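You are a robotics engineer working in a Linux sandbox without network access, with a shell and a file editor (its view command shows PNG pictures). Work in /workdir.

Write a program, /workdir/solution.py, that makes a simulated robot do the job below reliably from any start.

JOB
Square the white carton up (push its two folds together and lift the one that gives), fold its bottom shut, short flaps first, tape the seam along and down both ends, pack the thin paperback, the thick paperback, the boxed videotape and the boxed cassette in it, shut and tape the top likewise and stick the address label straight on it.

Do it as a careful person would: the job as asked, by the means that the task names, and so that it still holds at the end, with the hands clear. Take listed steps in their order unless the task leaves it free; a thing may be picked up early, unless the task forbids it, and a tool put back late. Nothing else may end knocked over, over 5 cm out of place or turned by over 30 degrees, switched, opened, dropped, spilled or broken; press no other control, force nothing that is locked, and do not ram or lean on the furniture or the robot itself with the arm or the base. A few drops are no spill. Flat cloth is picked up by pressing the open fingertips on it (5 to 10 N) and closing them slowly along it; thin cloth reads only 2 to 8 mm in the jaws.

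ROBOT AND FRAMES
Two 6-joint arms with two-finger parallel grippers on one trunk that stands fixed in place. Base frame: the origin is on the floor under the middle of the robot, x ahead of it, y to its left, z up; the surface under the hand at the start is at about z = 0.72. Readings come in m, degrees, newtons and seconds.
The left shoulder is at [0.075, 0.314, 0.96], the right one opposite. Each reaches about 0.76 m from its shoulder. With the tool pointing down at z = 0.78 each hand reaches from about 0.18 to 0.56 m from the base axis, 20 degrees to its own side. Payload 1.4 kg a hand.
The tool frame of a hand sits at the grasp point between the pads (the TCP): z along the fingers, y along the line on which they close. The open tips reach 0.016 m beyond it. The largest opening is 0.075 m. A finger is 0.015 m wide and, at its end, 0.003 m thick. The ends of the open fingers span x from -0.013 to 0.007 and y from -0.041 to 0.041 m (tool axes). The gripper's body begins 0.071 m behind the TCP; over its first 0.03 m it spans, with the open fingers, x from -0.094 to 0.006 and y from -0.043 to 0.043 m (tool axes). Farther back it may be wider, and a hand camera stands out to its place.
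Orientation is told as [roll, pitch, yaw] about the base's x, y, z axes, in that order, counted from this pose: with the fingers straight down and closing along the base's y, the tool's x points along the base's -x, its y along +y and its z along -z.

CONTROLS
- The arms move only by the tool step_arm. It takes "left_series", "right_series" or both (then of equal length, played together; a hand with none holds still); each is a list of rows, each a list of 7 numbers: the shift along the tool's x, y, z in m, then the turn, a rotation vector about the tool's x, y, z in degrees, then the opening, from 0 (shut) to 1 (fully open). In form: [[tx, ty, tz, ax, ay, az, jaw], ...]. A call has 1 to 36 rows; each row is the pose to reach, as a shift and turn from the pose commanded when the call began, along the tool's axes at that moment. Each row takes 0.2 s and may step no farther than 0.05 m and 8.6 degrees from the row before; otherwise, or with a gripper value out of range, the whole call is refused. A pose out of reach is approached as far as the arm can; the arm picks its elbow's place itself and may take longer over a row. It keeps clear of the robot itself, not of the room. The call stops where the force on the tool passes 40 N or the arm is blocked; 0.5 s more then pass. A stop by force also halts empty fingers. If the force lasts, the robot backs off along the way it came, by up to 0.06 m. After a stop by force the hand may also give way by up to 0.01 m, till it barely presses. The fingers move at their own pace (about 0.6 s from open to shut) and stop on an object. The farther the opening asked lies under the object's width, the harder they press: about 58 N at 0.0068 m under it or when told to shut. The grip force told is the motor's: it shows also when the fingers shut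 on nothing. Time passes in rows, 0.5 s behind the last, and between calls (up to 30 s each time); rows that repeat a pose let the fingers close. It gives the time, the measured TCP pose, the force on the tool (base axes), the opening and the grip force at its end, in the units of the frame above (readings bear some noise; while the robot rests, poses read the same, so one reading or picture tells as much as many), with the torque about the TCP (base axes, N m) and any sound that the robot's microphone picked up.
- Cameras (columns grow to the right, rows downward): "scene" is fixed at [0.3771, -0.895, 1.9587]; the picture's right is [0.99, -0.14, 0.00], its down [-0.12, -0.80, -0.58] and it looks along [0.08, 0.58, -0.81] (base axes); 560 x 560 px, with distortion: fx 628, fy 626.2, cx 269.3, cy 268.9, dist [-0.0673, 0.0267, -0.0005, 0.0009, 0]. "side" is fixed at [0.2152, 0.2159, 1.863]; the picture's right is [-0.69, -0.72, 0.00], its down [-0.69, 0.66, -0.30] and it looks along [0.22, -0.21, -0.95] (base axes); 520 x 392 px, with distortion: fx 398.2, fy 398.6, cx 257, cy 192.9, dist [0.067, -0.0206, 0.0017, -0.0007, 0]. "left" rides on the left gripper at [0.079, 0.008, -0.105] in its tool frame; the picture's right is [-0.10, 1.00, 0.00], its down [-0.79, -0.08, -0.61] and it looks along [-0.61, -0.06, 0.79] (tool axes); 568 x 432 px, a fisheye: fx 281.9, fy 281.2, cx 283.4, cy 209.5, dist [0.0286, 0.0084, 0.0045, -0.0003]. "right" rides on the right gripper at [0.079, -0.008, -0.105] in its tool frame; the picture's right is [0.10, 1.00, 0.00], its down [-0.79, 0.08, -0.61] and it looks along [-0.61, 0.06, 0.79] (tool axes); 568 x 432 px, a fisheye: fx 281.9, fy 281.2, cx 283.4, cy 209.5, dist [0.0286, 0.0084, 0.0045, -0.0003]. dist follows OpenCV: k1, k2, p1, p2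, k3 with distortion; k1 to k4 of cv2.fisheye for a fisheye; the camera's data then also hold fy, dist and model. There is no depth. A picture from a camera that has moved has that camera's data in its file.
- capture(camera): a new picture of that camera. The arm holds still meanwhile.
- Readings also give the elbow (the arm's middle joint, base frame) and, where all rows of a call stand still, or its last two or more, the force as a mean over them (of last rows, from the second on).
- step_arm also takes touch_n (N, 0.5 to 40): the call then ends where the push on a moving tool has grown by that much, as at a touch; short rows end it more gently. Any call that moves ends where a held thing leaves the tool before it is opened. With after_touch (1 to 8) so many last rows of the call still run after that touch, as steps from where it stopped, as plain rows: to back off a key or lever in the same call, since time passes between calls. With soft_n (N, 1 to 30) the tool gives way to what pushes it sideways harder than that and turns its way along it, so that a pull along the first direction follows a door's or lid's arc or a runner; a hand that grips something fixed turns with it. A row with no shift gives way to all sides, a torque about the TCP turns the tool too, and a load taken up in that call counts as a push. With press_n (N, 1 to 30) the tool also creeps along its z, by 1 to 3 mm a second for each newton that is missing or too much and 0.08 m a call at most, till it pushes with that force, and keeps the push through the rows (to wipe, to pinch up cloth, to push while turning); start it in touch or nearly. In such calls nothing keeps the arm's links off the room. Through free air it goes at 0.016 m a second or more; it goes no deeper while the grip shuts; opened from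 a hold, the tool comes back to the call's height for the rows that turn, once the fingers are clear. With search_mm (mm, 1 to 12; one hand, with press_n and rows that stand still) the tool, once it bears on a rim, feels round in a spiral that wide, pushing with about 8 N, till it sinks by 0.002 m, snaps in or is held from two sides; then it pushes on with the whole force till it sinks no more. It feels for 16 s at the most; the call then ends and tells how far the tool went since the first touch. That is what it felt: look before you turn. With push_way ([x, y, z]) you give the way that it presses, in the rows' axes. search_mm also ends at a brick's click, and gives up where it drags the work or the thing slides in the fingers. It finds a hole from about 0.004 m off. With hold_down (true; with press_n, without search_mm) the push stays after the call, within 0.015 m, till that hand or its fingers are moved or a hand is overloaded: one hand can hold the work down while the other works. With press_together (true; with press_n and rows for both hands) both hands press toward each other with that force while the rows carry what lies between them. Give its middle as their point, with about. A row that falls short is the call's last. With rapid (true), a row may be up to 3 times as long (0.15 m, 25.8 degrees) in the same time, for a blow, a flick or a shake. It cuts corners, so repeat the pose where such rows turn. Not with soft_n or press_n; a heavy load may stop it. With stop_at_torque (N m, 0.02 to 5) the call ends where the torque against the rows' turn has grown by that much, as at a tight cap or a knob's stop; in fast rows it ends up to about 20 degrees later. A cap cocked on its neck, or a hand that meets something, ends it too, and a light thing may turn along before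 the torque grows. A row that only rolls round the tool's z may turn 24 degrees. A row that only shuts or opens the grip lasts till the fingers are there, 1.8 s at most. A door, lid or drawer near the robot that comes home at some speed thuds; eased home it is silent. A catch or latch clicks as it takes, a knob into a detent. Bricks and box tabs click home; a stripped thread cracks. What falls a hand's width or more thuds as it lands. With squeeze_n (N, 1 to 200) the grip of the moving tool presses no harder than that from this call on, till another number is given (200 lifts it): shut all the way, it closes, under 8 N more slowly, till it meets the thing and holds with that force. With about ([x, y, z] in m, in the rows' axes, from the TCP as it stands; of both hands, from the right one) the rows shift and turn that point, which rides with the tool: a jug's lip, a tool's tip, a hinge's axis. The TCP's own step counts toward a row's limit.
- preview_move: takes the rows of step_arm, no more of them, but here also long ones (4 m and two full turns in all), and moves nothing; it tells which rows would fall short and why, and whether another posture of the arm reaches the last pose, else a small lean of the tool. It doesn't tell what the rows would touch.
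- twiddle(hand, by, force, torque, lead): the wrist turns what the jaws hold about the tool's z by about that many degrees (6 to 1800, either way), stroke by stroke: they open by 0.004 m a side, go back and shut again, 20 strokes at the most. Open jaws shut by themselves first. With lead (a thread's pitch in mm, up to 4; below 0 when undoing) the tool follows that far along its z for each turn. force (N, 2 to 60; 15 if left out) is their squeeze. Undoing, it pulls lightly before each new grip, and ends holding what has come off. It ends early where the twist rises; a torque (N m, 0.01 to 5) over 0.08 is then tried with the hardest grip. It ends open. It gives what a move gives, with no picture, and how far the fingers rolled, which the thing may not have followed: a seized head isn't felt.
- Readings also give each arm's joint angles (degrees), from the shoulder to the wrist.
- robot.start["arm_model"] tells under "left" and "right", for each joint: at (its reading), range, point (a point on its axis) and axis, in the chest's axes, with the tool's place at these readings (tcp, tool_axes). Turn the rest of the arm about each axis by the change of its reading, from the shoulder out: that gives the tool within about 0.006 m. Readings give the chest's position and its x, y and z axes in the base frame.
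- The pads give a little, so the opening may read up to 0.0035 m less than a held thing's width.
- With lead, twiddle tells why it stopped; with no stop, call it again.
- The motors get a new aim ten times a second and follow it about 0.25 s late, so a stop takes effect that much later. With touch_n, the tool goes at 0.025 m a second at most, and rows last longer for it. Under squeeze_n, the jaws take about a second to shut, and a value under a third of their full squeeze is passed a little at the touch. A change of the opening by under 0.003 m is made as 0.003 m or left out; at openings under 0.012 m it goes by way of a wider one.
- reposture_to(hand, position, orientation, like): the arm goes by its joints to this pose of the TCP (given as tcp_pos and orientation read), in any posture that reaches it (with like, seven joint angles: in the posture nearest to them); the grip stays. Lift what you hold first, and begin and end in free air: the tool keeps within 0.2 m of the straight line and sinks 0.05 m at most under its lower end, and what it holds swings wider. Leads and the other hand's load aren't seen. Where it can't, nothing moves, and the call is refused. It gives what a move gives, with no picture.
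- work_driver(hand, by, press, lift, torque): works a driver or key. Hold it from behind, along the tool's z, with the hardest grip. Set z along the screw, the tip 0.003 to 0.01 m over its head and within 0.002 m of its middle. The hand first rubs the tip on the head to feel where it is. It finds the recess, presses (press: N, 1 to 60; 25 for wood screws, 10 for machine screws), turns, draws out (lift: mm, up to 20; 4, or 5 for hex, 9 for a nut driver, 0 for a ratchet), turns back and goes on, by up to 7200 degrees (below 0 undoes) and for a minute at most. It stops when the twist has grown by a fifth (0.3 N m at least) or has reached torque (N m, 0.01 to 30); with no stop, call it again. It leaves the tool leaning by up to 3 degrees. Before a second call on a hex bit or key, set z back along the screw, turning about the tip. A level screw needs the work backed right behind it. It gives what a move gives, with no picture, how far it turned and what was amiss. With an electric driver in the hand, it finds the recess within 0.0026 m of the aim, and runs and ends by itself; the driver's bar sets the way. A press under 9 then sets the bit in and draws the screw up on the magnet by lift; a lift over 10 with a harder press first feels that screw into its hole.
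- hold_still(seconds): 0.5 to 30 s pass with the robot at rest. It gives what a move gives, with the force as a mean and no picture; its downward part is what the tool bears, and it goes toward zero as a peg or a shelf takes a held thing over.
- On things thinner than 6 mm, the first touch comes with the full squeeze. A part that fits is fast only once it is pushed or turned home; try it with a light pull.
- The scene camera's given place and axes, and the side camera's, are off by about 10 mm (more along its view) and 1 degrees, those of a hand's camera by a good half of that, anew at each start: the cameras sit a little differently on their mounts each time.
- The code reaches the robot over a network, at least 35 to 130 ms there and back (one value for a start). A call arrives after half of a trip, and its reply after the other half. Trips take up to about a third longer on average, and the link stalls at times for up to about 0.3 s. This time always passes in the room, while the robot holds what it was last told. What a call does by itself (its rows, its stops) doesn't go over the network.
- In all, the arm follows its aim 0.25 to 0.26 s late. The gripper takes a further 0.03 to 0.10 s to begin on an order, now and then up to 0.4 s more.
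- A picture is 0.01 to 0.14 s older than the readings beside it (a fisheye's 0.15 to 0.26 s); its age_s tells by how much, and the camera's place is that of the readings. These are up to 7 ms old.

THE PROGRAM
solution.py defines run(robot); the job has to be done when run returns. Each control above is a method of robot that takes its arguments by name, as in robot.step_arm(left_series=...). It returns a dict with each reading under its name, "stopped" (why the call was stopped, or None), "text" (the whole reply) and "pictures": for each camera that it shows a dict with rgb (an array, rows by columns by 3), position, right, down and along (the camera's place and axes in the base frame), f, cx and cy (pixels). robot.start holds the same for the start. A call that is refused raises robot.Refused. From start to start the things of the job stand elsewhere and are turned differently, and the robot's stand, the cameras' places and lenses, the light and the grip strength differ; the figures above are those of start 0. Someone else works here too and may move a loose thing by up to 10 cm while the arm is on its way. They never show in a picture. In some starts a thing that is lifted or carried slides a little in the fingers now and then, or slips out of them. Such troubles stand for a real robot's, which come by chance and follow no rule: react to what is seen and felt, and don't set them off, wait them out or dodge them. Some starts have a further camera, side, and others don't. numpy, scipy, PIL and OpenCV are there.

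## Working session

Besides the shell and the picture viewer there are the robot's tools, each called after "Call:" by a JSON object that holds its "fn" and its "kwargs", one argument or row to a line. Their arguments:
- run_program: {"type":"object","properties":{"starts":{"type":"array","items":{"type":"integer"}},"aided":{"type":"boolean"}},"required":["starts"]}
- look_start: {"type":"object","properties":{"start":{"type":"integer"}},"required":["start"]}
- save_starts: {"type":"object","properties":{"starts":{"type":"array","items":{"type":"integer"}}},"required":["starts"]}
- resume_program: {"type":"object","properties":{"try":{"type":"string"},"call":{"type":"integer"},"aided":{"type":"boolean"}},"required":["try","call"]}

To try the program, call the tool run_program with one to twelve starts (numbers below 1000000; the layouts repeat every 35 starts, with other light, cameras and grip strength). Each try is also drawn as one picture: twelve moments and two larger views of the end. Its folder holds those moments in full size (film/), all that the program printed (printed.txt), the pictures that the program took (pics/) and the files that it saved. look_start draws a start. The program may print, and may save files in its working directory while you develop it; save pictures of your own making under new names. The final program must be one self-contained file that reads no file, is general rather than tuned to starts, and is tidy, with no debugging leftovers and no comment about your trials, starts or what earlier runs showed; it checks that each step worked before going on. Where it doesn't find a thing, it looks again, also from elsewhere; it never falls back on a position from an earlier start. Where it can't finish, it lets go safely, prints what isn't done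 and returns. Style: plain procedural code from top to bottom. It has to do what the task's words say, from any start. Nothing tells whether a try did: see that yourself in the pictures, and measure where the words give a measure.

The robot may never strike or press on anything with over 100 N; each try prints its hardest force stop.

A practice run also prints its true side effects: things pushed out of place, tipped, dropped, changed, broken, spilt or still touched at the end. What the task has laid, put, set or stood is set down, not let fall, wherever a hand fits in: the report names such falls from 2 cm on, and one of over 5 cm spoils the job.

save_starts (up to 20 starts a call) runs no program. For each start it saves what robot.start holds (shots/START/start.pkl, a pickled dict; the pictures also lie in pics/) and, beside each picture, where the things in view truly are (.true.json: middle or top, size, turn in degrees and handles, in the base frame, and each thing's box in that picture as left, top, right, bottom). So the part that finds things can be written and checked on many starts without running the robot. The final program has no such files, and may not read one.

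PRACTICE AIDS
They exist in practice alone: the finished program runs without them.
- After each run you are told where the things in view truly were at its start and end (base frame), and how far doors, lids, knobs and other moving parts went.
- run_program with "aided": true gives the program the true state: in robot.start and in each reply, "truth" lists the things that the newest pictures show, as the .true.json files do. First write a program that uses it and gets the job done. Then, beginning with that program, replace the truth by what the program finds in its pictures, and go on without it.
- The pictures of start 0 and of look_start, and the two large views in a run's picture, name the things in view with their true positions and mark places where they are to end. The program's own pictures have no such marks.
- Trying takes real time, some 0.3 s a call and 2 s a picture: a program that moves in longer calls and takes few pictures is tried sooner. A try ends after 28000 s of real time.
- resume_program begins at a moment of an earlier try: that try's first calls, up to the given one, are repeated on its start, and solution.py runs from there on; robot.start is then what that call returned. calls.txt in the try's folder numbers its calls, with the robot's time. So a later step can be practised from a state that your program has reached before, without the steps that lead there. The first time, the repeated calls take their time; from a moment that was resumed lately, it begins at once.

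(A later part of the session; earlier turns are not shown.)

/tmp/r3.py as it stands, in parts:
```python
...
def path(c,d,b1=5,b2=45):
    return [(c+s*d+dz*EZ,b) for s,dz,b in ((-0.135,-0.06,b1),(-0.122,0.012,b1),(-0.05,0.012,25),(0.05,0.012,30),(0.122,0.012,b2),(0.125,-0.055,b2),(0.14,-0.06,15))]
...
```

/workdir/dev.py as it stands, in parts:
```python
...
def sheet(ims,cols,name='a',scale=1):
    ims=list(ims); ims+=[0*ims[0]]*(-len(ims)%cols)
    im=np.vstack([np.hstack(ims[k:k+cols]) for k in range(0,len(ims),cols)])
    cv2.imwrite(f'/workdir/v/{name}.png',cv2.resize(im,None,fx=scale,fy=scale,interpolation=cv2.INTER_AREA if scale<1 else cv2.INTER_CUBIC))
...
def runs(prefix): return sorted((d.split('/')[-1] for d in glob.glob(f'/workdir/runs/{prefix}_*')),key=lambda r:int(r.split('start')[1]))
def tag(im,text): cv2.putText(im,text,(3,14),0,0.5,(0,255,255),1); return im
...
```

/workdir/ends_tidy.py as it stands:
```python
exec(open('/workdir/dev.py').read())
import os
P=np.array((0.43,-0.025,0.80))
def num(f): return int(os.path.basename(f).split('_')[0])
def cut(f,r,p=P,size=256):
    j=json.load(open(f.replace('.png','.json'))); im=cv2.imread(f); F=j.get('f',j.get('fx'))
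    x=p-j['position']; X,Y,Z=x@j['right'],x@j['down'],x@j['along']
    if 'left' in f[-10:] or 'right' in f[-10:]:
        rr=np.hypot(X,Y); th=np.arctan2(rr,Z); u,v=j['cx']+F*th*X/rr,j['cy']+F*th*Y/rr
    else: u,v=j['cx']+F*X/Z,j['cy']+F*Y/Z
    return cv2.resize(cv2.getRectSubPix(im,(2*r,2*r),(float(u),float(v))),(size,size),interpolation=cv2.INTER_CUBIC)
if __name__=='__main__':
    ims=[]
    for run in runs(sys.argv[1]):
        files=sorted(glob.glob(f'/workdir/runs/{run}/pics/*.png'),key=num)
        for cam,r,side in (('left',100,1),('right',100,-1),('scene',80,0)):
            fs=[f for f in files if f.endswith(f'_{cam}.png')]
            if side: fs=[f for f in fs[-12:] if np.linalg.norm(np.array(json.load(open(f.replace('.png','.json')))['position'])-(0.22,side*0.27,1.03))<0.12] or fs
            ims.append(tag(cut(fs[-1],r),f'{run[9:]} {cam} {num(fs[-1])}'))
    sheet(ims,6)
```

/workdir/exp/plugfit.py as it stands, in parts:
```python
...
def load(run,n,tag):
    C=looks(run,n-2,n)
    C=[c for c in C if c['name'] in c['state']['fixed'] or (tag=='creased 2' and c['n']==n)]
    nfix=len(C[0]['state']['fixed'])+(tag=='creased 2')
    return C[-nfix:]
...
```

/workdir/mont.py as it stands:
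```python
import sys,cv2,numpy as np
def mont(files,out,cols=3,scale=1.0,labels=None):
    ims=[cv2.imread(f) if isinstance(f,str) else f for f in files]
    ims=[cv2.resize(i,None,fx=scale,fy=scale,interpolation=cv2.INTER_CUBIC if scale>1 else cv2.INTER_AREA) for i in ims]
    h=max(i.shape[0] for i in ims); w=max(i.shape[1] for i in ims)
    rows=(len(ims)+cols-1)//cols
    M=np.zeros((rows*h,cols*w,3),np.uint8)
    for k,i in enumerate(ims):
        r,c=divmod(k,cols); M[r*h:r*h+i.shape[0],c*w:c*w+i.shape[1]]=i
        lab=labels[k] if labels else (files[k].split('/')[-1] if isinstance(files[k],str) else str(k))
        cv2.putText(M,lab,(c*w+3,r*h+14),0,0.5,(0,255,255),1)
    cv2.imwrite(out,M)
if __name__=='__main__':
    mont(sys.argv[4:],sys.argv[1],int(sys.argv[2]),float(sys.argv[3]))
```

```bash
cd /workdir && cat src/pack.py src/turn.py
```

```text
# ---------------------------------------------------------------- taking items from the rack

def item_balls(name):
    """Points round both faces of an item, from its middle."""
    ring = np.array([(x, y, z) for x in (-1, -0.5, 0, 0.5, 1) for y in (-1, 1) for z in (-1, -0.33, 0.33, 1) if 1 in (abs(x), abs(z))])
    return ring * ITEMS[name]["size"] / 2


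def item_grip(name, lean, from_end, depth=None):
    """The left hand's pose in an item's frame: on its spine, leaning toward its far end."""
    length, _, height = ITEMS[name]["size"]
    R = axes((-sind(lean), 0, -cosd(lean)), x=EX)
    return vec(from_end - length / 2, 0, height / 2 - (depth or ITEMS[name]["depth"])) - R @ FINGER_END, R


def holding(pose, grip, jaw=0.0):
    return pose[0] + pose[1] @ grip[0], pose[1] @ grip[1], jaw


def held_pose(grip):
    R = S["left"]["R"] @ grip[1].T
    return S["left"]["p"] - R @ grip[0], R


def raised(pose, lift):
    return pose[0] + lift * EZ, pose[1]


def in_rack(name, rack, side=0):
    item = ITEMS[name]
    return beside(rack, 0, item["slot"], RACK_FLOOR - TABLE + item["size"][2] / 2), rot(EZ, rack[1] + side)


def best_grip(name, racks, grips):
    """The side and the grip that suit an item at these places of the rack, and the degrees of room that they leave the joints."""
    def room(side, grip):
        return min(solve("left", *holding(raised(in_rack(name, rack, side), z), grip)[:2])[1] for rack in racks for z in (0, 0.03))
    return max(((side, grip, min(10.0, float(room(side, grip)))) for grip in grips for side in (0, 180)), key=lambda choice: choice[2])


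def packing_grip(name, rack):
    return best_grip(name, [rack], [item_grip(name, lean, from_end) for lean, from_end in ((33, 0.028), (36, 0.025), (40, 0.021))])


def see_rack():
    """Finds the rack anew by the items that are still in it."""
    for _ in range(3):
        old = S["rack"]
        middle = np.mean([in_rack(name, old)[0] for name in S["racked"]], 0)
        cams = [view("left", middle + 0.03 * EZ, 0, 0.28)] + pictures()
        put_rack(spot_of("rack", cams, old[0], 0.12, old[1], 45, ["left"]))
        if np.linalg.norm(S["rack"][0] - old[0]) < 0.04:
            break


def grip_item(name, side, grip, wary=True):
    """Grips an item in the rack, and gives the hand's pose in its frame; None if the item isn't there."""
    thick, hand, rack, pose = ITEMS[name]["size"][1], S["left"], S["rack"], in_rack(name, S["rack"], side)
    jaw = (thick + 0.028) / 0.075
    travel("left", holding((pose[0] + pose[1] @ vec(0.02, 0, 0.07), pose[1]), grip, jaw), rest=1)
    cams = pictures("left")
    if wary and has_moved("rack", rack, cams, 1.15):
        return None
    if (name, side) in S.setdefault("spines", {}):
        (at, _), likeness = recognise(cams[-1], name, S["spines"][name, side], [(pose[0], pose[1] @ rot(EZ, a)) for a in (-2, 0, 2)], 25)
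        log("   along", name, np.round(1000 * (at - pose[0]) @ pose[1]), likeness)
        pose = pose[0] + (likeness > 0.55) * ((at - pose[0]) @ pose[1][:, 0]) * pose[1][:, 0], pose[1]
    else:
        S["spines"][name, side] = lettering(cams[-1], name, pose)
    go(left=[holding(raised(pose, z), grip, jaw) for z in (0.055, 0.042)], step=0.015, rest=1)
    log("   above", np.round(1000 * (pose[1].T @ (hand["p"] - pose[0]) - grip[0])))
    lack = (hand["aim"][0] - hand["p"]) * vec(0.8, 0.8, 0)
    go(left=[holding(raised((pose[0] + lack, pose[1]), z), grip, jaw) for z in (0.036, 0.025, 0.015, 0.008, 0.004)], step=0.015, rest=1)
    log("   down", np.round(1000 * (pose[1].T @ (hand["p"] - pose[0]) - grip[0])), hand["force"])
    if hand["p"][2] - holding(pose, grip)[0][2] < 0.012:
        settle(times=6, left=holding(pose, grip, jaw))
        go(left=(None, None, 0), rest=2, squeeze_n=200)
        log("   gripped", name, hand["width"], np.round(1000 * (pose[1].T @ (hand["p"] - pose[0]) - grip[0])), np.round(rotvec(pose[1].T @ hand["R"] @ grip[1].T)))
        if abs(hand["width"] - thick + 0.001) < 0.003:
            return (hand["p"] - pose[0]) @ pose[1] * vec(1, 0, 1), axes(hand["R"][:, 2] @ pose[1] * vec(1, 0, 1), x=EX)
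    go(left=[(None, None, jaw)] * 2 + [holding(raised(pose, 0.07), grip, jaw)])
    return None


def place_for_rack(names, home):
    """The place nearest to its own at which the rack offers these items to the left hand."""
    things = obstacles("table", "rack", *ITEMS)
    for size, turn, pull in sorted((abs(pull) / 0.05 + (turn / 20) ** 2, turn, pull) for turn in range(-20, 21, 5) for pull in np.arange(-12, 13) / 100):
        spot = beside(home, 0, pull), home[1] + turn
        corners = np.array([(*beside(spot, x, y, 0.02), 0) for x in (-0.1, 0, 0.1) for y in (-0.1, 0, 0.1)])
        if all(packing_grip(name, spot)[2] > (7 if size else 3) for name in names) and (size == 0 or gap(corners, things) > 0.01):
            return spot
    return home


def move_rack(to, wary):
    """Drags the rack by the videotape."""
    name, start = "boxed videotape", S["rack"]
    side, grip, _ = best_grip(name, [start, to], [item_grip(name, lean, 0.095, 0.033) for lean in (15, 25, 5, 35, -5)])
    grip = grip_item(name, side, grip, wary)
    if grip:
        first, last = held_pose(grip), in_rack(name, to, side)
        across = last[1][:, 1] * ((last[0] - first[0]) @ last[1][:, 1])
        force, twist, n = 5 * across / max(np.linalg.norm(across), 0.01), 0.0, 2 + int(np.linalg.norm(across) / 0.015)
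        for k in range(1, n + 4):
            at, R = blend(first, last, min(1.0, k / n))
            go(left=leaning("left", holding((at + 0.005 * EZ, rot(EZ, twist) @ R), grip), force, at - 0.04 * EZ), step=0.008, turn=3, rest=1)
            now = held_pose(grip)
            lack, lag = (at - now[0]) @ R[:, 1], rotvec(R @ now[1].T)[2]
            force, twist = R[:, 1] * np.clip(force @ R[:, 1] + 200 * lack, -16, 16), np.clip(twist + 0.7 * lag, -14, 14)
            log("   drag", np.round(1000 * (at - now[0]) @ R), np.round(rotvec(R @ now[1].T) @ R), np.round(force, 1), twist, S["left"]["width"])
            if k >= n and abs(lack) < 0.004 and abs(lag) < 3:
                break
        pose = vec(*now[0][:2], first[0][2]), rot(EZ, heading(now[1][:, 0]))
        go(left=[holding(pose, grip, jaw) for jaw in (0, 0, 0.62, 0.62, 0.62)] + [holding(raised(pose, 0.07), grip, 0.62)], step=0.015)
        put_rack(to)
        S["rack moved"] = True
    see_rack()
    ti("moved"); log(S["rack"], to)


def offer(names):
    """Brings the rack to where these items can be taken, as near to its own place as can be."""
    put_rack(S["rack"])
    see_rack()
    for k in range(4):
        if not S.get("rack moved"):
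            S["rack's place"] = S["rack"]
        to = place_for_rack(names, S["rack's place"])
        near = np.linalg.norm(to[0] - S["rack"][0]) < 0.025 and abs(wrapped(to[1] - S["rack"][1])) < 12
        if near and all(packing_grip(name, S["rack"])[2] > 3 for name in names):
            return
        move_rack(to, k == 0)


def hold_item(name, grip):
    """Notes the left hand's pose in the frame of the item that it holds."""
    points = (item_balls(name) - grip[0]) @ grip[1]
    S["left"].update(load=[np.c_[points, np.zeros(len(points))]], weight=(ITEMS[name]["weight"], -grip[0] @ grip[1]), grip=grip)


def see_item(name):
    """Notes how far the held item has slid and tipped in the fingers, by its spine in the hand's camera."""
    cam, (at, R), tip, hand = unmasked(look("left")), held_pose(S["left"]["grip"]), finger_now("left"), S["left"]
    same = recognise(cam, name, S["held spine"], [(at, R)], 1)[1]
    log("   in hand", same)
    if same < 0.7:
        poses = [(tip + R @ (rot(EY, pitch) @ ((at - tip) @ R) + z * EZ), R @ rot(EY, pitch)) for pitch in range(-6, 33, 2) for z in np.arange(-8, 3) / 500]
        pose, likeness = recognise(cam, name, S["held spine"], poses, 15)
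        log("   slid", likeness, np.round(1000 * (pose[0] - at) @ R), np.round(rotvec(R.T @ pose[1])))
        if likeness > max(0.5, same + 0.15):
            hold_item(name, ((hand["p"] - pose[0]) @ pose[1], pose[1].T @ hand["R"]))


# ---------------------------------------------------------------- packing

OVER_FLAPS = HIGH + FLAP + 0.014


def in_carton(name, d, m, lift, pitch=0.0, tilt=0.0):
    """An item's pose with its lowest corner that far over the carton's floor."""
    R = rot(EX, tilt) @ rot(EY, pitch)
    return rim_at(d, m, CARD - HIGH + lift + np.abs(R[2]) @ ITEMS[name]["size"] / 2), S["carton"]["R"] @ R


def lead(poses, step=0.015):
    """Leads the held item through poses, and gives what it then lacks; that is added to later poses."""
    (shift, turn), grip = S["trim"], S["left"]["grip"]
    go(left=[holding((at + shift, turned(turn) @ R), grip) for at, R in poses], step=step, turn=5, rest=1)
    at, R = held_pose(grip)
    S["trim"] = np.clip(shift + 0.6 * (poses[-1][0] - at), -0.015, 0.015), np.clip(turn + 0.6 * rotvec(poses[-1][1] @ R.T), -5, 5)
    Rc = S["carton"]["R"]
    log("   L", S["robot"].n, "want", np.round(1000 * (poses[-1][0] - rim_at(0, 0, CARD - HIGH)) @ Rc), "err", np.round(1000 * (at - poses[-1][0]) @ Rc), np.round(rotvec(R @ poses[-1][1].T) @ Rc, 1), "F", np.round(S["left"]["force"] @ Rc), "w", S["left"]["width"])
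    return poses[-1][0] - at


def take_item(name):
    """Lifts an item out of the rack."""
    put_rack(S["rack"])
    for k, nudge in enumerate((0, 0, 0.006, -0.006, 0, 0)):
        side, (at, R), _ = packing_grip(name, S["rack"])
        grip = grip_item(name, side, (at + nudge * EY, R), k != 1)
        if grip:
            break
        see_rack()
    else:
        raise Trouble(f"the {name} is not gripped")
    pose = held_pose(grip)
    S["held spine"] = lettering(unmasked(look("left")), name, pose)
    hold_item(name, grip)
    S["slot"] = pose
    del S["room"][name]
    back = unit((S["left"]["shoulder"] - pose[0]) * vec(1, 1, 0)) @ pose[1][:, 0] * pose[1][:, 0]
    go(left=[holding(raised(pose, 0.04), grip), holding((pose[0] + 0.15 * EZ + 0.05 * back, pose[1]), grip)], step=0.02, rest=1)
    see_item(name)


def return_item():
    """Stands an item that is still held back in the rack."""
    if S["left"]["load"]:
        travel("left", holding(raised(S["slot"], 0.15), S["left"]["grip"]))
        for lift in (0.035, 0.0):
            reach_to("left", holding(raised(S["slot"], lift), S["left"]["grip"]))
        let_go("left", 0.65, 0.08 * EZ)


def way_down(name, m, lifts, nudge=0.0):
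    """Poses of the held item over the carton's floor, at which it and the hand keep equally clear of both ends."""
    (length, _, height), (at, R) = ITEMS[name]["size"], S["left"]["grip"]
    balls = np.vstack([hand_balls(0.3), WRIST])
    x, _, z = (at + balls[:, :3] @ R.T).T
    low = z + height / 2 < HIGH + 0.055
    d = nudge - (min(-length / 2, (x - balls[:, 3])[low].min()) + max(length / 2, (x + balls[:, 3])[low].max())) / 2
    pitch = 47 - heading(-R[::-2, 2])
    return [in_carton(name, np.interp(z, (0.09, OVER_FLAPS), (d, d / 2)), m, z, np.interp(z, (0.06, OVER_FLAPS), (0, pitch)), ITEMS[name]["lane"][4]) for z in lifts]


def pack_next():
    """Stands the next item in the carton beside the others, and shoves them up to the far wall with it."""
    name, hand = S["racked"][0], S["left"]
    first, last, low, end, _ = ITEMS[name]["lane"]
    return_item()
    if len(S["racked"]) % 2 == 0:
        offer(S["racked"][:2])
    bring(WORK, 0.02, 7)
    take_item(name)
    for nudge in (0, -0.006, 0.006, 0):
        for _ in range(3):
            travel("left", holding(way_down(name, first, [OVER_FLAPS])[0], hand["grip"]), rest=1)
            if watch("right"):
                break
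        see_item(name)
        check("over"); ti("over", [name], 1); log("      held", np.round(1000 * (held_pose(hand["grip"])[0] - rim_at(0, 0, CARD - HIGH)) @ S["carton"]["R"]), round(rotvec(S["carton"]["R"].T @ held_pose(hand["grip"])[1])[1])); mark("over")
        S["trim"] = np.zeros(3), np.zeros(3)
        lead(way_down(name, first, [OVER_FLAPS], nudge))
        if all(lead(way_down(name, first, lifts, nudge))[2] > -0.016 for lifts in ([0.16], [0.12], [0.09], [0.06], [low])):
            break
        height = (held_pose(hand["grip"])[0] - rim_at(0, 0, CARD - HIGH))[2] - ITEMS[name]["size"][2] / 2
        go(left=[holding(pose, hand["grip"]) for pose in way_down(name, first, np.linspace(height, OVER_FLAPS, 6), nudge)], step=0.015)
    else:
        raise Trouble(f"the {name} doesn't go into the carton")
    lead(way_down(name, last, (low, max(end, 0.006)), nudge), 0.006)
    lead(way_down(name, last, [end], nudge), 0.006)
    jaw = (ITEMS[name]["size"][1] + 0.01) / 0.075
    let_go("left", jaw)
    S["racked"].remove(name)
    go(left=[holding(pose, hand["grip"], jaw) for pose in way_down(name, last, (0.03, 0.06), nudge) + way_down(name, last / 2, (0.11, 0.16))], step=0.015)
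    snap(); ti("off", [n for n in ITEMS if n not in S["racked"]], 1)


# ---------------------------------------------------------------- turning the carton between both hands

def end_grip(h, x, c, clear=0.0, force=0.0):
    """A hand's shut fingertips at the middle of an end wall; x tells how it is toed in, pitched and rolled."""
    side = (1, -1)[h == "right"]
    d, m, u = c["R"].T
    R = axes(-side * sind(x[0]) * d - cosd(x[0]) * (cosd(x[1]) * u + sind(x[1]) * m), x=d) @ rot(EZ, x[2] - 90)
    return leaning(h, finger(c["at"] + side * (LONG / 2 + CARD + 0.002 + clear) * d - 0.008 * u, R, 0), -side * force * d)


def tipped(c, goal, tip, s, lift=0.0):
    """The standing carton, part of its way to (x, y, azimuth), where it is tipped toward the robot by an angle."""
    R = rot(EZ, (goal[2] - heading(c["R"][:, 0])) * min(1, 1.6 * s)) @ rot(c["R"][:, 0], tip * s) @ c["R"]
    at = c["at"] + (goal - c["at"]) * s * (2 - s)
    at[2] = TABLE + lift - R[2] @ vec(0, -WIDE / 2 - CARD, TABLE - c["at"][2])
    return carton(at, R, c["shear"], c["flaps"])


def best_carry(c, goal, tip, pitch, lift, room):
    """A place near the goal for the carton, and the two hands' grips on the way there."""
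    wish, things = vec(*goal, 36, pitch, 0, 36, pitch, 0), obstacles("table", "carton")

    def merit(x):
        path = [tipped(c, x[:3], tip, s, lift) for s in (0.3, 0.6, 1)]
        least = min(0.02, min(gap(carton_balls(now), things) for now in path), x[0] - 0.1 - S["edge"], (min(x[3], x[6]) - 22) / 250)
        least = min(least, *[room(dict(path[-1], R=rot(EZ, miss) @ path[-1]["R"])) for miss in (-3, 1)])
        for h, grip in zip(HANDS, (x[3:6], x[6:])):
            ways = [end_grip(h, grip, now) for now in path] + [end_grip(h, grip, now, 0.02) for now in (c, path[-1])]
            least = min(least, ease(h, ways, "carton"))
        return least - np.abs(x - wish) @ (0.06, 0.06, 2e-4, 1e-4, 5e-5, 3e-4, 1e-4, 5e-5, 3e-4)
    x, best = search(merit, [wish], (0.012, 0.015, 4, 4, 6, 4, 4, 6, 4), 120)
    log("   carry", np.round(x, 3), best, room(tipped(c, x[:3], tip, 1)))
    return x[:3], dict(left=x[3:6], right=x[6:])


def carry(goal, tip, pitch, lift, room=lambda c: 1.0):
    """Takes the standing carton between both hands, turns it, tips it by an angle and sets it down."""
    c = S["carton"]
    goal, grips = best_carry(c, goal, tip, pitch, lift, room)
    end = tipped(c, goal, tip, 1)

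    def both(*steps):
        return {h: [end_grip(h, grips[h], *step) for step in steps] for h in HANDS}
    approach(**{h: ways[0] for h, ways in both((c, 0.025)).items()})
    go(**both((c, 0.004), (c,), (c, 0, 7)), step=0.007, rest=1)
    check("squeezed", HANDS)
    go(**both(*[(tipped(c, goal, tip, s, lift), 0, 7) for s in np.linspace(0, 1, 9)], (tipped(c, goal, tip, 1, -0.003), 0, 7)), step=0.015, turn=5)
    go(**both((end,), (end, 0.02)), step=0.012)
    put_carton(carton(end["at"], end["R"] * vec(-1, 1, -1), 90, c["flaps"][::-1]) if tip else end)
    locate(*[c][:tip])
    check("carried")


def bring(wish, near=0.025, turn=4, room=lambda c: 1.0):
    """Finds the standing carton, and carries it to a place unless it is near there and leaves the arms room."""
    locate()
    for k in range(4):
        goal = work_spot(S["carton"], wish)
        log("   bring", k, room(S["carton"]))
        if not apart(S["carton"], goal, near + 0.01 * k, turn + 3 * k) and room(S["carton"]) > 0.012 - 0.004 * k:
            return
        carry((*goal["at"][:2], heading(goal["R"][:, 0])), 0, 40, 0.003, room)
    raise Again("the carton doesn't get to where the hands can work on it")


def lay_down():
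    bring(WORK, 0.04, 10)
    carry((0.45, 0, 90), 90, 76, 0.014)
    if S["carton"]["R"][2, 2] > 0.5:
        raise Again("the carton is not turned over")
```

```bash
cd /workdir && cat > inside.py <<'E'
__name__='x'
exec(open('/workdir/ends_tidy.py').read())
ims=[]
for run in runs(sys.argv[1]):
    files=sorted(glob.glob(f'/workdir/runs/{run}/pics/*.png'),key=num)
    L=[(f,json.load(open(f.replace('.png','.json')))) for f in files if f.endswith('_left.png')]
    home=np.array(L[-1][1]['position'])
    away=[num(f) for f,j in L if np.linalg.norm(np.array(j['position'])-home)>0.06]
    last=away[-1]
    nxt=[f for f,j in L if num(f)>last][0]; n=num(nxt)
    ims.append(tag(cut(nxt,105,np.array((0.44,-0.03,0.86))),f'{run[9:]} left {n}'))
    for cam,r in (('right',105),('scene',70)):
        f=min((f for f in files if f.endswith(f'_{cam}.png')),key=lambda f:abs(num(f)-n))
        ims.append(tag(cut(f,r,np.array((0.44,-0.03,0.85))),f'{run[9:]} {cam} {num(f)}'))
sheet(ims,6)
E
rm -f v/a.png; python3 inside.py 137
```

```text
(no output)
```

View /workdir/v/a.png

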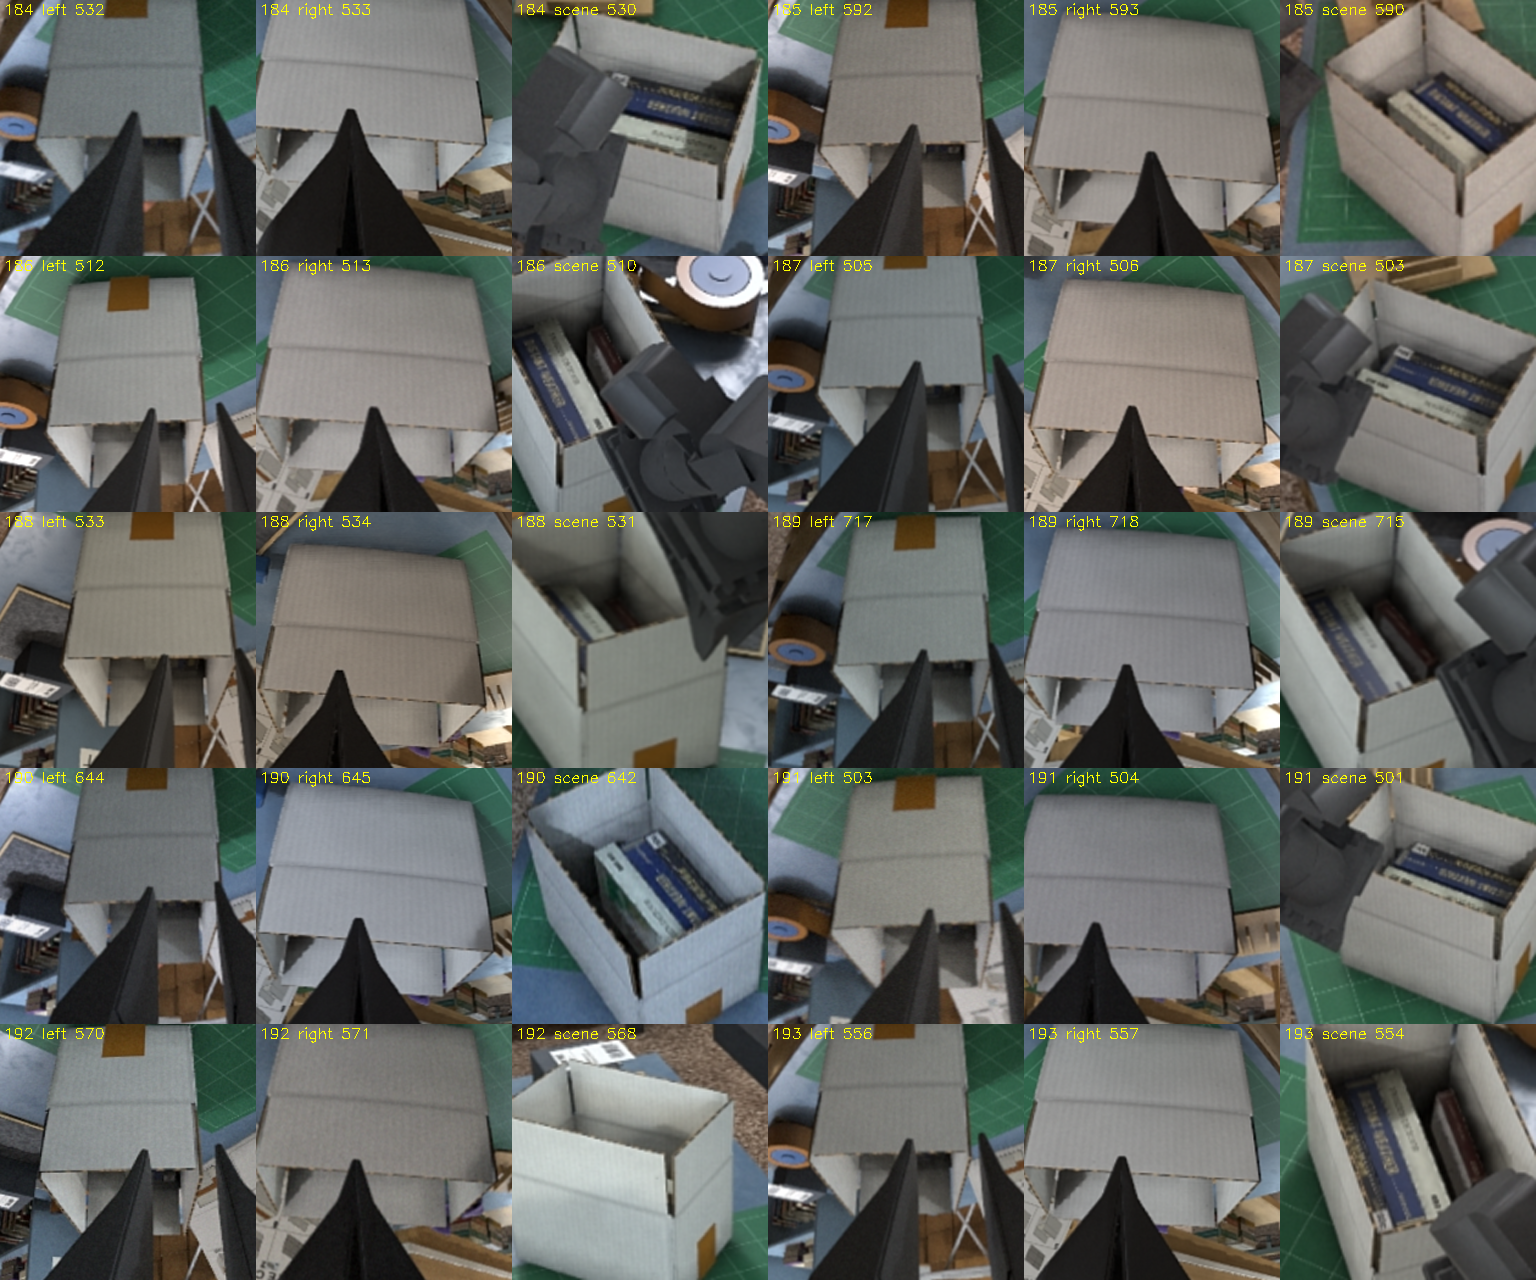

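```bash
cd /workdir && python3 - <<'E'
exec(open('/workdir/dev.py').read())
ims=[]
for run in runs('137'):
    f=sorted(glob.glob(f'runs/{run}/film/*.png'))[-1]
    ims.append(tag(cv2.resize(cv2.imread(f),(380,380),interpolation=cv2.INTER_AREA),run[9:]))
import os
if os.path.exists('v/a.png'): os.remove('v/a.png')
sheet(ims,4)
E
cat > /tmp/seq.py <<'E'
import sys,glob,os,json,numpy as np
run=sys.argv[1]
L=[l.split() for l in open(f'/workdir/runs/{run}/calls.txt')]
out=[];prev=None;n=0
for l in L:
    k=l[3]
    if k in('hold_still','reposture_to'): out.append(f'{l[0]}@{float(l[1]):.0f}:{k[:4]}')
print(run,len(L),' '.join(out))
E
for s in 184 187 189 190 193; do python3 /tmp/seq.py 137_start$s; done; ls runs/137_start193/film runs/137_start189/film
```

```text
137_start184 733 83@136:hold 108@171:repo 110@174:repo 171@264:hold 200@329:hold 339@540:repo 341@543:repo 558@817:hold 574@856:hold
137_start187 710 82@134:hold 167@260:hold 196@327:hold 532@793:hold 548@831:hold
137_start189 917 117@192:hold 141@231:repo 143@234:repo 217@357:hold 233@395:hold 332@538:repo 335@547:repo 740@1144:hold 756@1183:hold
137_start190 855 210@316:hold 235@355:repo 237@358:repo 297@448:hold 326@513:hold 669@1015:hold 698@1082:hold
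137_start193 756 80@132:hold 105@167:repo 107@170:repo 168@260:hold 197@326:hold 579@852:hold 595@890:hold
runs/137_start189/film:
00_0s.png
01_366s.png
02_710s.png
03_815s.png
04_967s.png
05_1058s.png
06_1107s.png
07_1204s.png
08_1335s.png
09_1365s.png
10_1383s.png
11_1427s.png

runs/137_start193/film:
00_0s.png
01_196s.png
02_370s.png
03_578s.png
04_688s.png
05_785s.png
06_821s.png
07_916s.png
08_1010s.png
09_1063s.png
10_1073s.png
11_1124s.png
```

View /workdir/v/a.png

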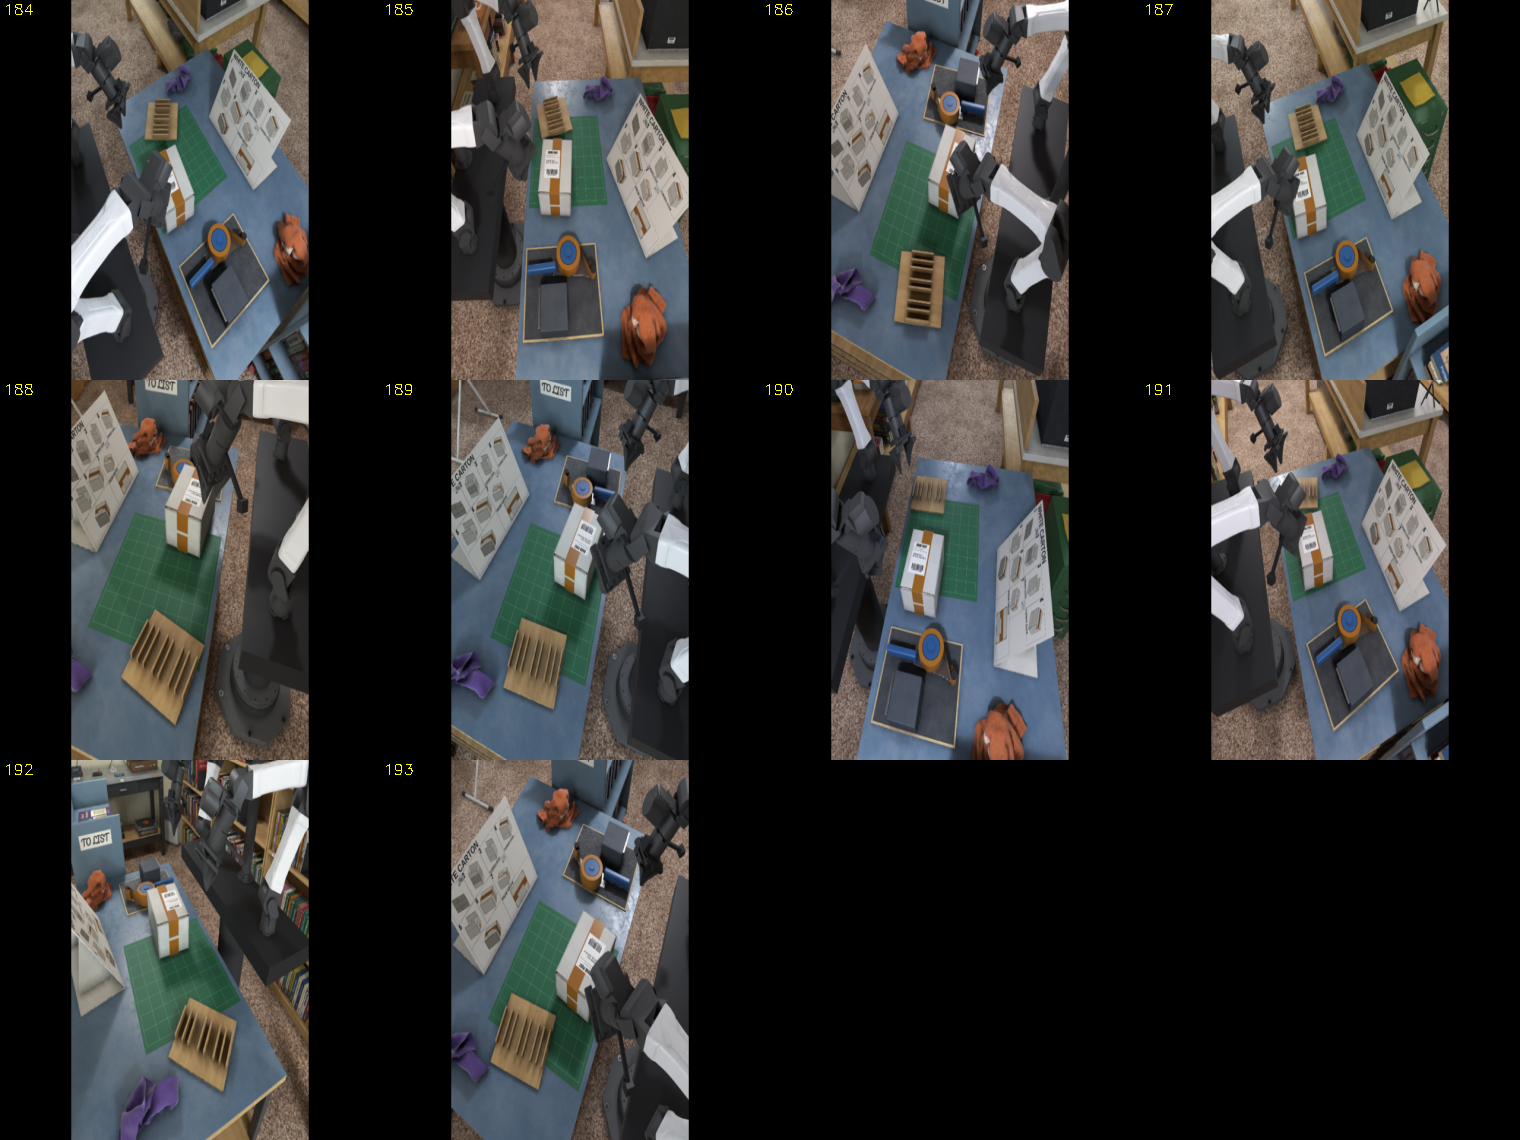

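```bash
cd /workdir && cat > seq.py <<'E'
__name__='x'
exec(open('/workdir/ends_tidy.py').read())
run,cam,lo,hi=sys.argv[1],sys.argv[2],int(sys.argv[3]),int(sys.argv[4])
r=int(sys.argv[5]) if len(sys.argv)>5 else 130
fs=[f for f in sorted(glob.glob(f'/workdir/runs/{run}/pics/*_{cam}.png'),key=num) if lo<=num(f)<=hi]
print(len(fs))
fs=fs[::max(1,-(-len(fs)//30))]
sheet([tag(cut(f,r,np.array((0.45,-0.08,0.82))),str(num(f))) for f in fs],6)
E
rm -f v/a.png; python3 seq.py 137_start189 scene 215 560
```

```text
36
```

View /workdir/v/a.png

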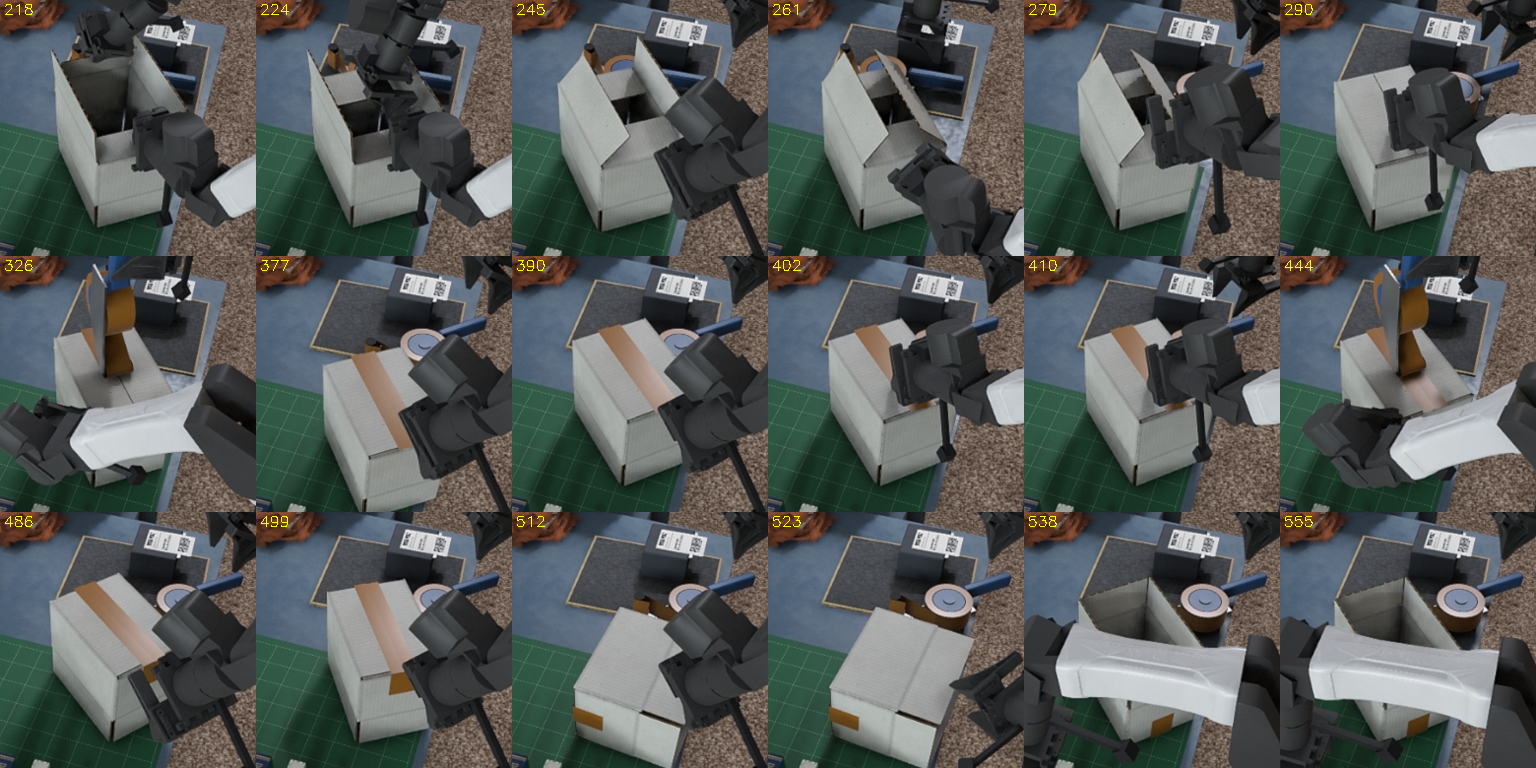

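```bash
cd /workdir && cmp solution.py tidy_137.py
```

```text
(no output)
```

Call:
{"fn": "run_program", "kwargs": {
  "starts": [194,195,196,197,198,199,201,202,203,205,210,211],
  "aided": false
}}

```text
start 194: the program ran to its end; ended at 1197 s after 788 calls; force stops 0; side effects: none; picture: runs/138_start194/film.png
truly, at the start (base frame, m): white carton middle [0.444, -0.055, 0.722], turned -90.0 degrees; thin paperback middle [0.361, 0.287, 0.782], turned 1.0 degrees; white carton inside top [0.387, -0.055, 0.798], turned -90.0 degrees; thick paperback middle [0.417, 0.288, 0.783], turned 1.0 degrees; boxed videotape middle [0.476, 0.288, 0.78], turned 1.0 degrees; boxed cassette middle [0.529, 0.289, 0.763], turned 1.0 degrees; address label middle [0.395, -0.548, 0.803], turned -90.0 degrees; label feeder middle [0.421, -0.548, 0.765], turned -90.0 degrees; blue tape gun middle [0.459, -0.406, 0.757], turned 2.0 degrees; taping board middle [0.46, -0.48, 0.724], turned -90.0 degrees; white carton right bottom flap middle [0.347, -0.24, 0.724], turned to -0.0 degrees (shut 90.0, open 0.0); white carton back bottom flap middle [0.343, -0.205, 0.731], turned to 0.0 degrees (shut 90.0, open 0.0); white carton right wall middle [0.444, -0.24, 0.724], turned to 2.0 degrees (shut 90.0, open 0.0); order rack middle [0.445, 0.288, 0.735], turned 1.0 degrees; white carton back wall middle [0.444, -0.205, 0.731], turned to 178.0 degrees (shut 90.0, open 0.0); white carton back top flap middle [0.546, -0.205, 0.731], turned to 0.0 degrees (shut 90.0, open 0.0)
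truly, at the end (base frame, m): white carton middle [0.493, -0.021, 0.785], turned -93.0 degrees; address label middle [0.397, -0.016, 0.85], turned -3.0 degrees; white carton right top flap middle [0.412, -0.091, 0.844], turned to 89.9 degrees (shut 90.0, open 0.0); white carton left top flap middle [0.42, 0.057, 0.844], turned to 89.9 degrees (shut 90.0, open 0.0); white carton back top flap middle [0.377, -0.015, 0.848], turned to 90.2 degrees (shut 90.0, open 0.0); white carton right wall middle [0.41, -0.129, 0.785], turned to 89.8 degrees (shut 90.0, open 0.0); white carton left wall middle [0.422, 0.095, 0.785], turned to 89.8 degrees (shut 90.0, open 0.0); white carton front top flap middle [0.454, -0.019, 0.848], turned to 90.1 degrees (shut 90.0, open 0.0); white carton back wall middle [0.339, -0.013, 0.785], turned to 90.2 degrees (shut 90.0, open 0.0); order rack middle [0.445, 0.288, 0.735], turned 1.0 degrees; blue tape gun middle [0.455, -0.407, 0.757], turned 2.0 degrees; taping board middle [0.46, -0.48, 0.724], turned -90.0 degrees; label feeder middle [0.421, -0.548, 0.765], turned -90.0 degrees
truly, parts that move: white carton right bottom flap turns from 90 (shut) to 0 (open) degrees: -0 at the start, -0 to 120.2 on the way, 89.7 at the end; white carton back bottom flap turns from 90 (shut) to 0 (open) degrees: 0 at the start, -11.9 to 90.3 on the way, 90 at the end; white carton right wall turns from 90 (shut) to 0 (open) degrees: 2 at the start, 2 to 135.1 on the way, 89.8 at the end; white carton back wall turns from 90 (shut) to 0 (open) degrees: 178 at the start, 45 to 178 on the way, 90.2 at the end; white carton back top flap turns from 90 (shut) to 0 (open) degrees: 0 at the start, -0.5 to 90.3 on the way, 90.2 at the end; white carton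 front bottom flap turns from 90 (shut) to 0 (open) degrees: 0 at the start, -2.1 to 90.3 on the way, 90.1 at the end; white carton left bottom flap turns from 90 (shut) to 0 (open) degrees: 0 at the start, 0 to 105 on the way, 89.7 at the end; white carton left wall turns from 90 (shut) to 0 (open) degrees: 2 at the start, 2 to 135.1 on the way, 89.8 at the end
The carton is packed, taped and labelled.

start 195: the program ran to its end; ended at 1150 s after 767 calls; force stops 0; side effects: none; picture: runs/138_start195/film.png
truly, at the start (base frame, m): white carton middle [0.475, 0.024, 0.722], turned -98.0 degrees; thin paperback middle [0.543, 0.394, 0.782], turned -131.0 degrees; white carton inside top [0.419, 0.032, 0.798], turned -98.0 degrees; thick paperback middle [0.506, 0.352, 0.783], turned -131.0 degrees; boxed videotape middle [0.467, 0.307, 0.78], turned -131.0 degrees; boxed cassette middle [0.433, 0.267, 0.763], turned -131.0 degrees; address label middle [0.409, -0.456, 0.803], turned -90.0 degrees; label feeder middle [0.435, -0.456, 0.765], turned -90.0 degrees; taping board middle [0.474, -0.387, 0.724], turned -90.0 degrees; blue tape gun middle [0.472, -0.313, 0.757], turned 2.0 degrees; white carton right bottom flap middle [0.353, -0.145, 0.724], turned to -0.0 degrees (shut 90.0, open 0.0); white carton right wall middle [0.449, -0.159, 0.724], turned to 2.0 degrees (shut 90.0, open 0.0); white carton back bottom flap middle [0.354, -0.11, 0.731], turned to 0.0 degrees (shut 90.0, open 0.0); order rack middle [0.488, 0.331, 0.735], turned -131.0 degrees; white carton back wall middle [0.454, -0.124, 0.731], turned to 178.0 degrees (shut 90.0, open 0.0)
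truly, at the end (base frame, m): white carton middle [0.503, -0.022, 0.785], turned -95.0 degrees; address label middle [0.41, -0.018, 0.85], turned -5.0 degrees; white carton right top flap middle [0.42, -0.088, 0.844], turned to 89.8 degrees (shut 90.0, open 0.0); white carton left top flap middle [0.433, 0.059, 0.844], turned to 89.8 degrees (shut 90.0, open 0.0); white carton right wall middle [0.416, -0.126, 0.785], turned to 89.8 degrees (shut 90.0, open 0.0); white carton back top flap middle [0.388, -0.011, 0.848], turned to 90.1 degrees (shut 90.0, open 0.0); white carton left wall middle [0.437, 0.097, 0.785], turned to 89.8 degrees (shut 90.0, open 0.0); white carton front top flap middle [0.465, -0.018, 0.848], turned to 90.1 degrees (shut 90.0, open 0.0); white carton back wall middle [0.35, -0.008, 0.785], turned to 90.2 degrees (shut 90.0, open 0.0); blue tape gun middle [0.469, -0.312, 0.757], turned 3.0 degrees; order rack middle [0.488, 0.331, 0.735], turned -131.0 degrees; label feeder middle [0.435, -0.456, 0.765], turned -90.0 degrees; taping board middle [0.474, -0.387, 0.724], turned -90.0 degrees
truly, parts that move: white carton right bottom flap turns from 90 (shut) to 0 (open) degrees: -0 at the start, -0 to 118.2 on the way, 89.7 at the end; white carton right wall turns from 90 (shut) to 0 (open) degrees: 2 at the start, 2 to 135 on the way, 89.8 at the end; white carton back bottom flap turns from 90 (shut) to 0 (open) degrees: 0 at the start, -15.5 to 90.3 on the way, 90 at the end; white carton back wall turns from 90 (shut) to 0 (open) degrees: 178 at the start, 45 to 178 on the way, 90.2 at the end; white carton back top flap turns from 90 (shut) to 0 (open) degrees: 0 at the start, -0.7 to 90.3 on the way, 90.1 at the end; white carton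 left bottom flap turns from 90 (shut) to 0 (open) degrees: 0 at the start, -2.6 to 106.3 on the way, 89.7 at the end; white carton front bottom flap turns from 90 (shut) to 0 (open) degrees: 0 at the start, -3.9 to 90.3 on the way, 90 at the end; white carton left wall turns from 90 (shut) to 0 (open) degrees: 2 at the start, 2 to 135 on the way, 89.8 at the end
The carton is packed, taped and labelled.

start 196: the program ran to its end; ended at 1157 s after 753 calls; force stops 0; side effects: none; picture: runs/138_start196/film.png
truly, at the start (base frame, m): white carton middle [0.485, 0.121, 0.722], turned -118.0 degrees; thin paperback middle [0.35, 0.413, 0.782], turned 18.0 degrees; white carton inside top [0.434, 0.148, 0.798], turned -118.0 degrees; thick paperback middle [0.403, 0.43, 0.783], turned 18.0 degrees; boxed videotape middle [0.46, 0.449, 0.78], turned 18.0 degrees; boxed cassette middle [0.51, 0.465, 0.763], turned 18.0 degrees; address label middle [0.426, -0.405, 0.803], turned -85.0 degrees; label feeder middle [0.452, -0.403, 0.765], turned -85.0 degrees; blue tape gun middle [0.477, -0.259, 0.757], turned 7.0 degrees; taping board middle [0.485, -0.332, 0.724], turned -85.0 degrees; white carton right top flap middle [0.484, -0.088, 0.724], turned to -0.0 degrees (shut 90.0, open 0.0); white carton right wall middle [0.398, -0.042, 0.724], turned to 2.0 degrees (shut 90.0, open 0.0); white carton back top flap middle [0.504, -0.059, 0.731], turned to 0.0 degrees (shut 90.0, open 0.0); white carton back wall middle [0.415, -0.011, 0.731], turned to 178.0 degrees (shut 90.0, open 0.0); white carton right bottom flap middle [0.312, 0.003, 0.724], turned to -0.0 degrees (shut 90.0, open 0.0); white carton back bottom flap middle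 [0.325, 0.036, 0.731], turned to 0.0 degrees (shut 90.0, open 0.0)
truly, at the end (base frame, m): white carton middle [0.503, -0.056, 0.785], turned -91.0 degrees; address label middle [0.406, -0.052, 0.85], turned -2.0 degrees; white carton right top flap middle [0.425, -0.128, 0.844], turned to 89.8 degrees (shut 90.0, open 0.0); white carton back top flap middle [0.388, -0.053, 0.848], turned to 90.2 degrees (shut 90.0, open 0.0); white carton right wall middle [0.424, -0.166, 0.785], turned to 90.0 degrees (shut 90.0, open 0.0); white carton back wall middle [0.35, -0.053, 0.785], turned to 90.0 degrees (shut 90.0, open 0.0); white carton front top flap middle [0.465, -0.055, 0.848], turned to 90.1 degrees (shut 90.0, open 0.0); white carton left top flap middle [0.428, 0.019, 0.844], turned to 89.8 degrees (shut 90.0, open 0.0); white carton left wall middle [0.429, 0.058, 0.785], turned to 90.0 degrees (shut 90.0, open 0.0); blue tape gun middle [0.476, -0.26, 0.757], turned 7.0 degrees; label feeder middle [0.452, -0.403, 0.765], turned -85.0 degrees; taping board middle [0.485, -0.332, 0.724], turned -85.0 degrees; order rack middle [0.43, 0.439, 0.735], turned 18.0 degrees
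truly, parts that move: white carton right top flap turns from 90 (shut) to 0 (open) degrees: -0 at the start, -5.5 to 94.1 on the way, 89.8 at the end; white carton right wall turns from 90 (shut) to 0 (open) degrees: 2 at the start, 2 to 135 on the way, 90 at the end; white carton back top flap turns from 90 (shut) to 0 (open) degrees: 0 at the start, -0.9 to 90.3 on the way, 90.2 at the end; white carton back wall turns from 90 (shut) to 0 (open) degrees: 178 at the start, 45 to 178 on the way, 90 at the end; white carton right bottom flap turns from 90 (shut) to 0 (open) degrees: -0 at the start, -0 to 118.2 on the way, 89.7 at the end; white carton back bottom flap turns from 90 (shut) to 0 (open) degrees: 0 at the start, -10.8 to 90.3 on the way, 90 at the end; white carton front bottom flap turns from 90 (shut) to 0 (open) degrees: 0 at the start, -2.9 to 90.3 on the way, 90 at the end; white carton left bottom flap turns from 90 (shut) to 0 (open) degrees: 0 at the start, -1.9 to 105.8 on the way, 89.7 at the end
The carton is packed, taped and labelled.

start 197: the program ran to its end; ended at 1084 s after 717 calls; force stops 0; side effects: none; picture: runs/138_start197/film.png
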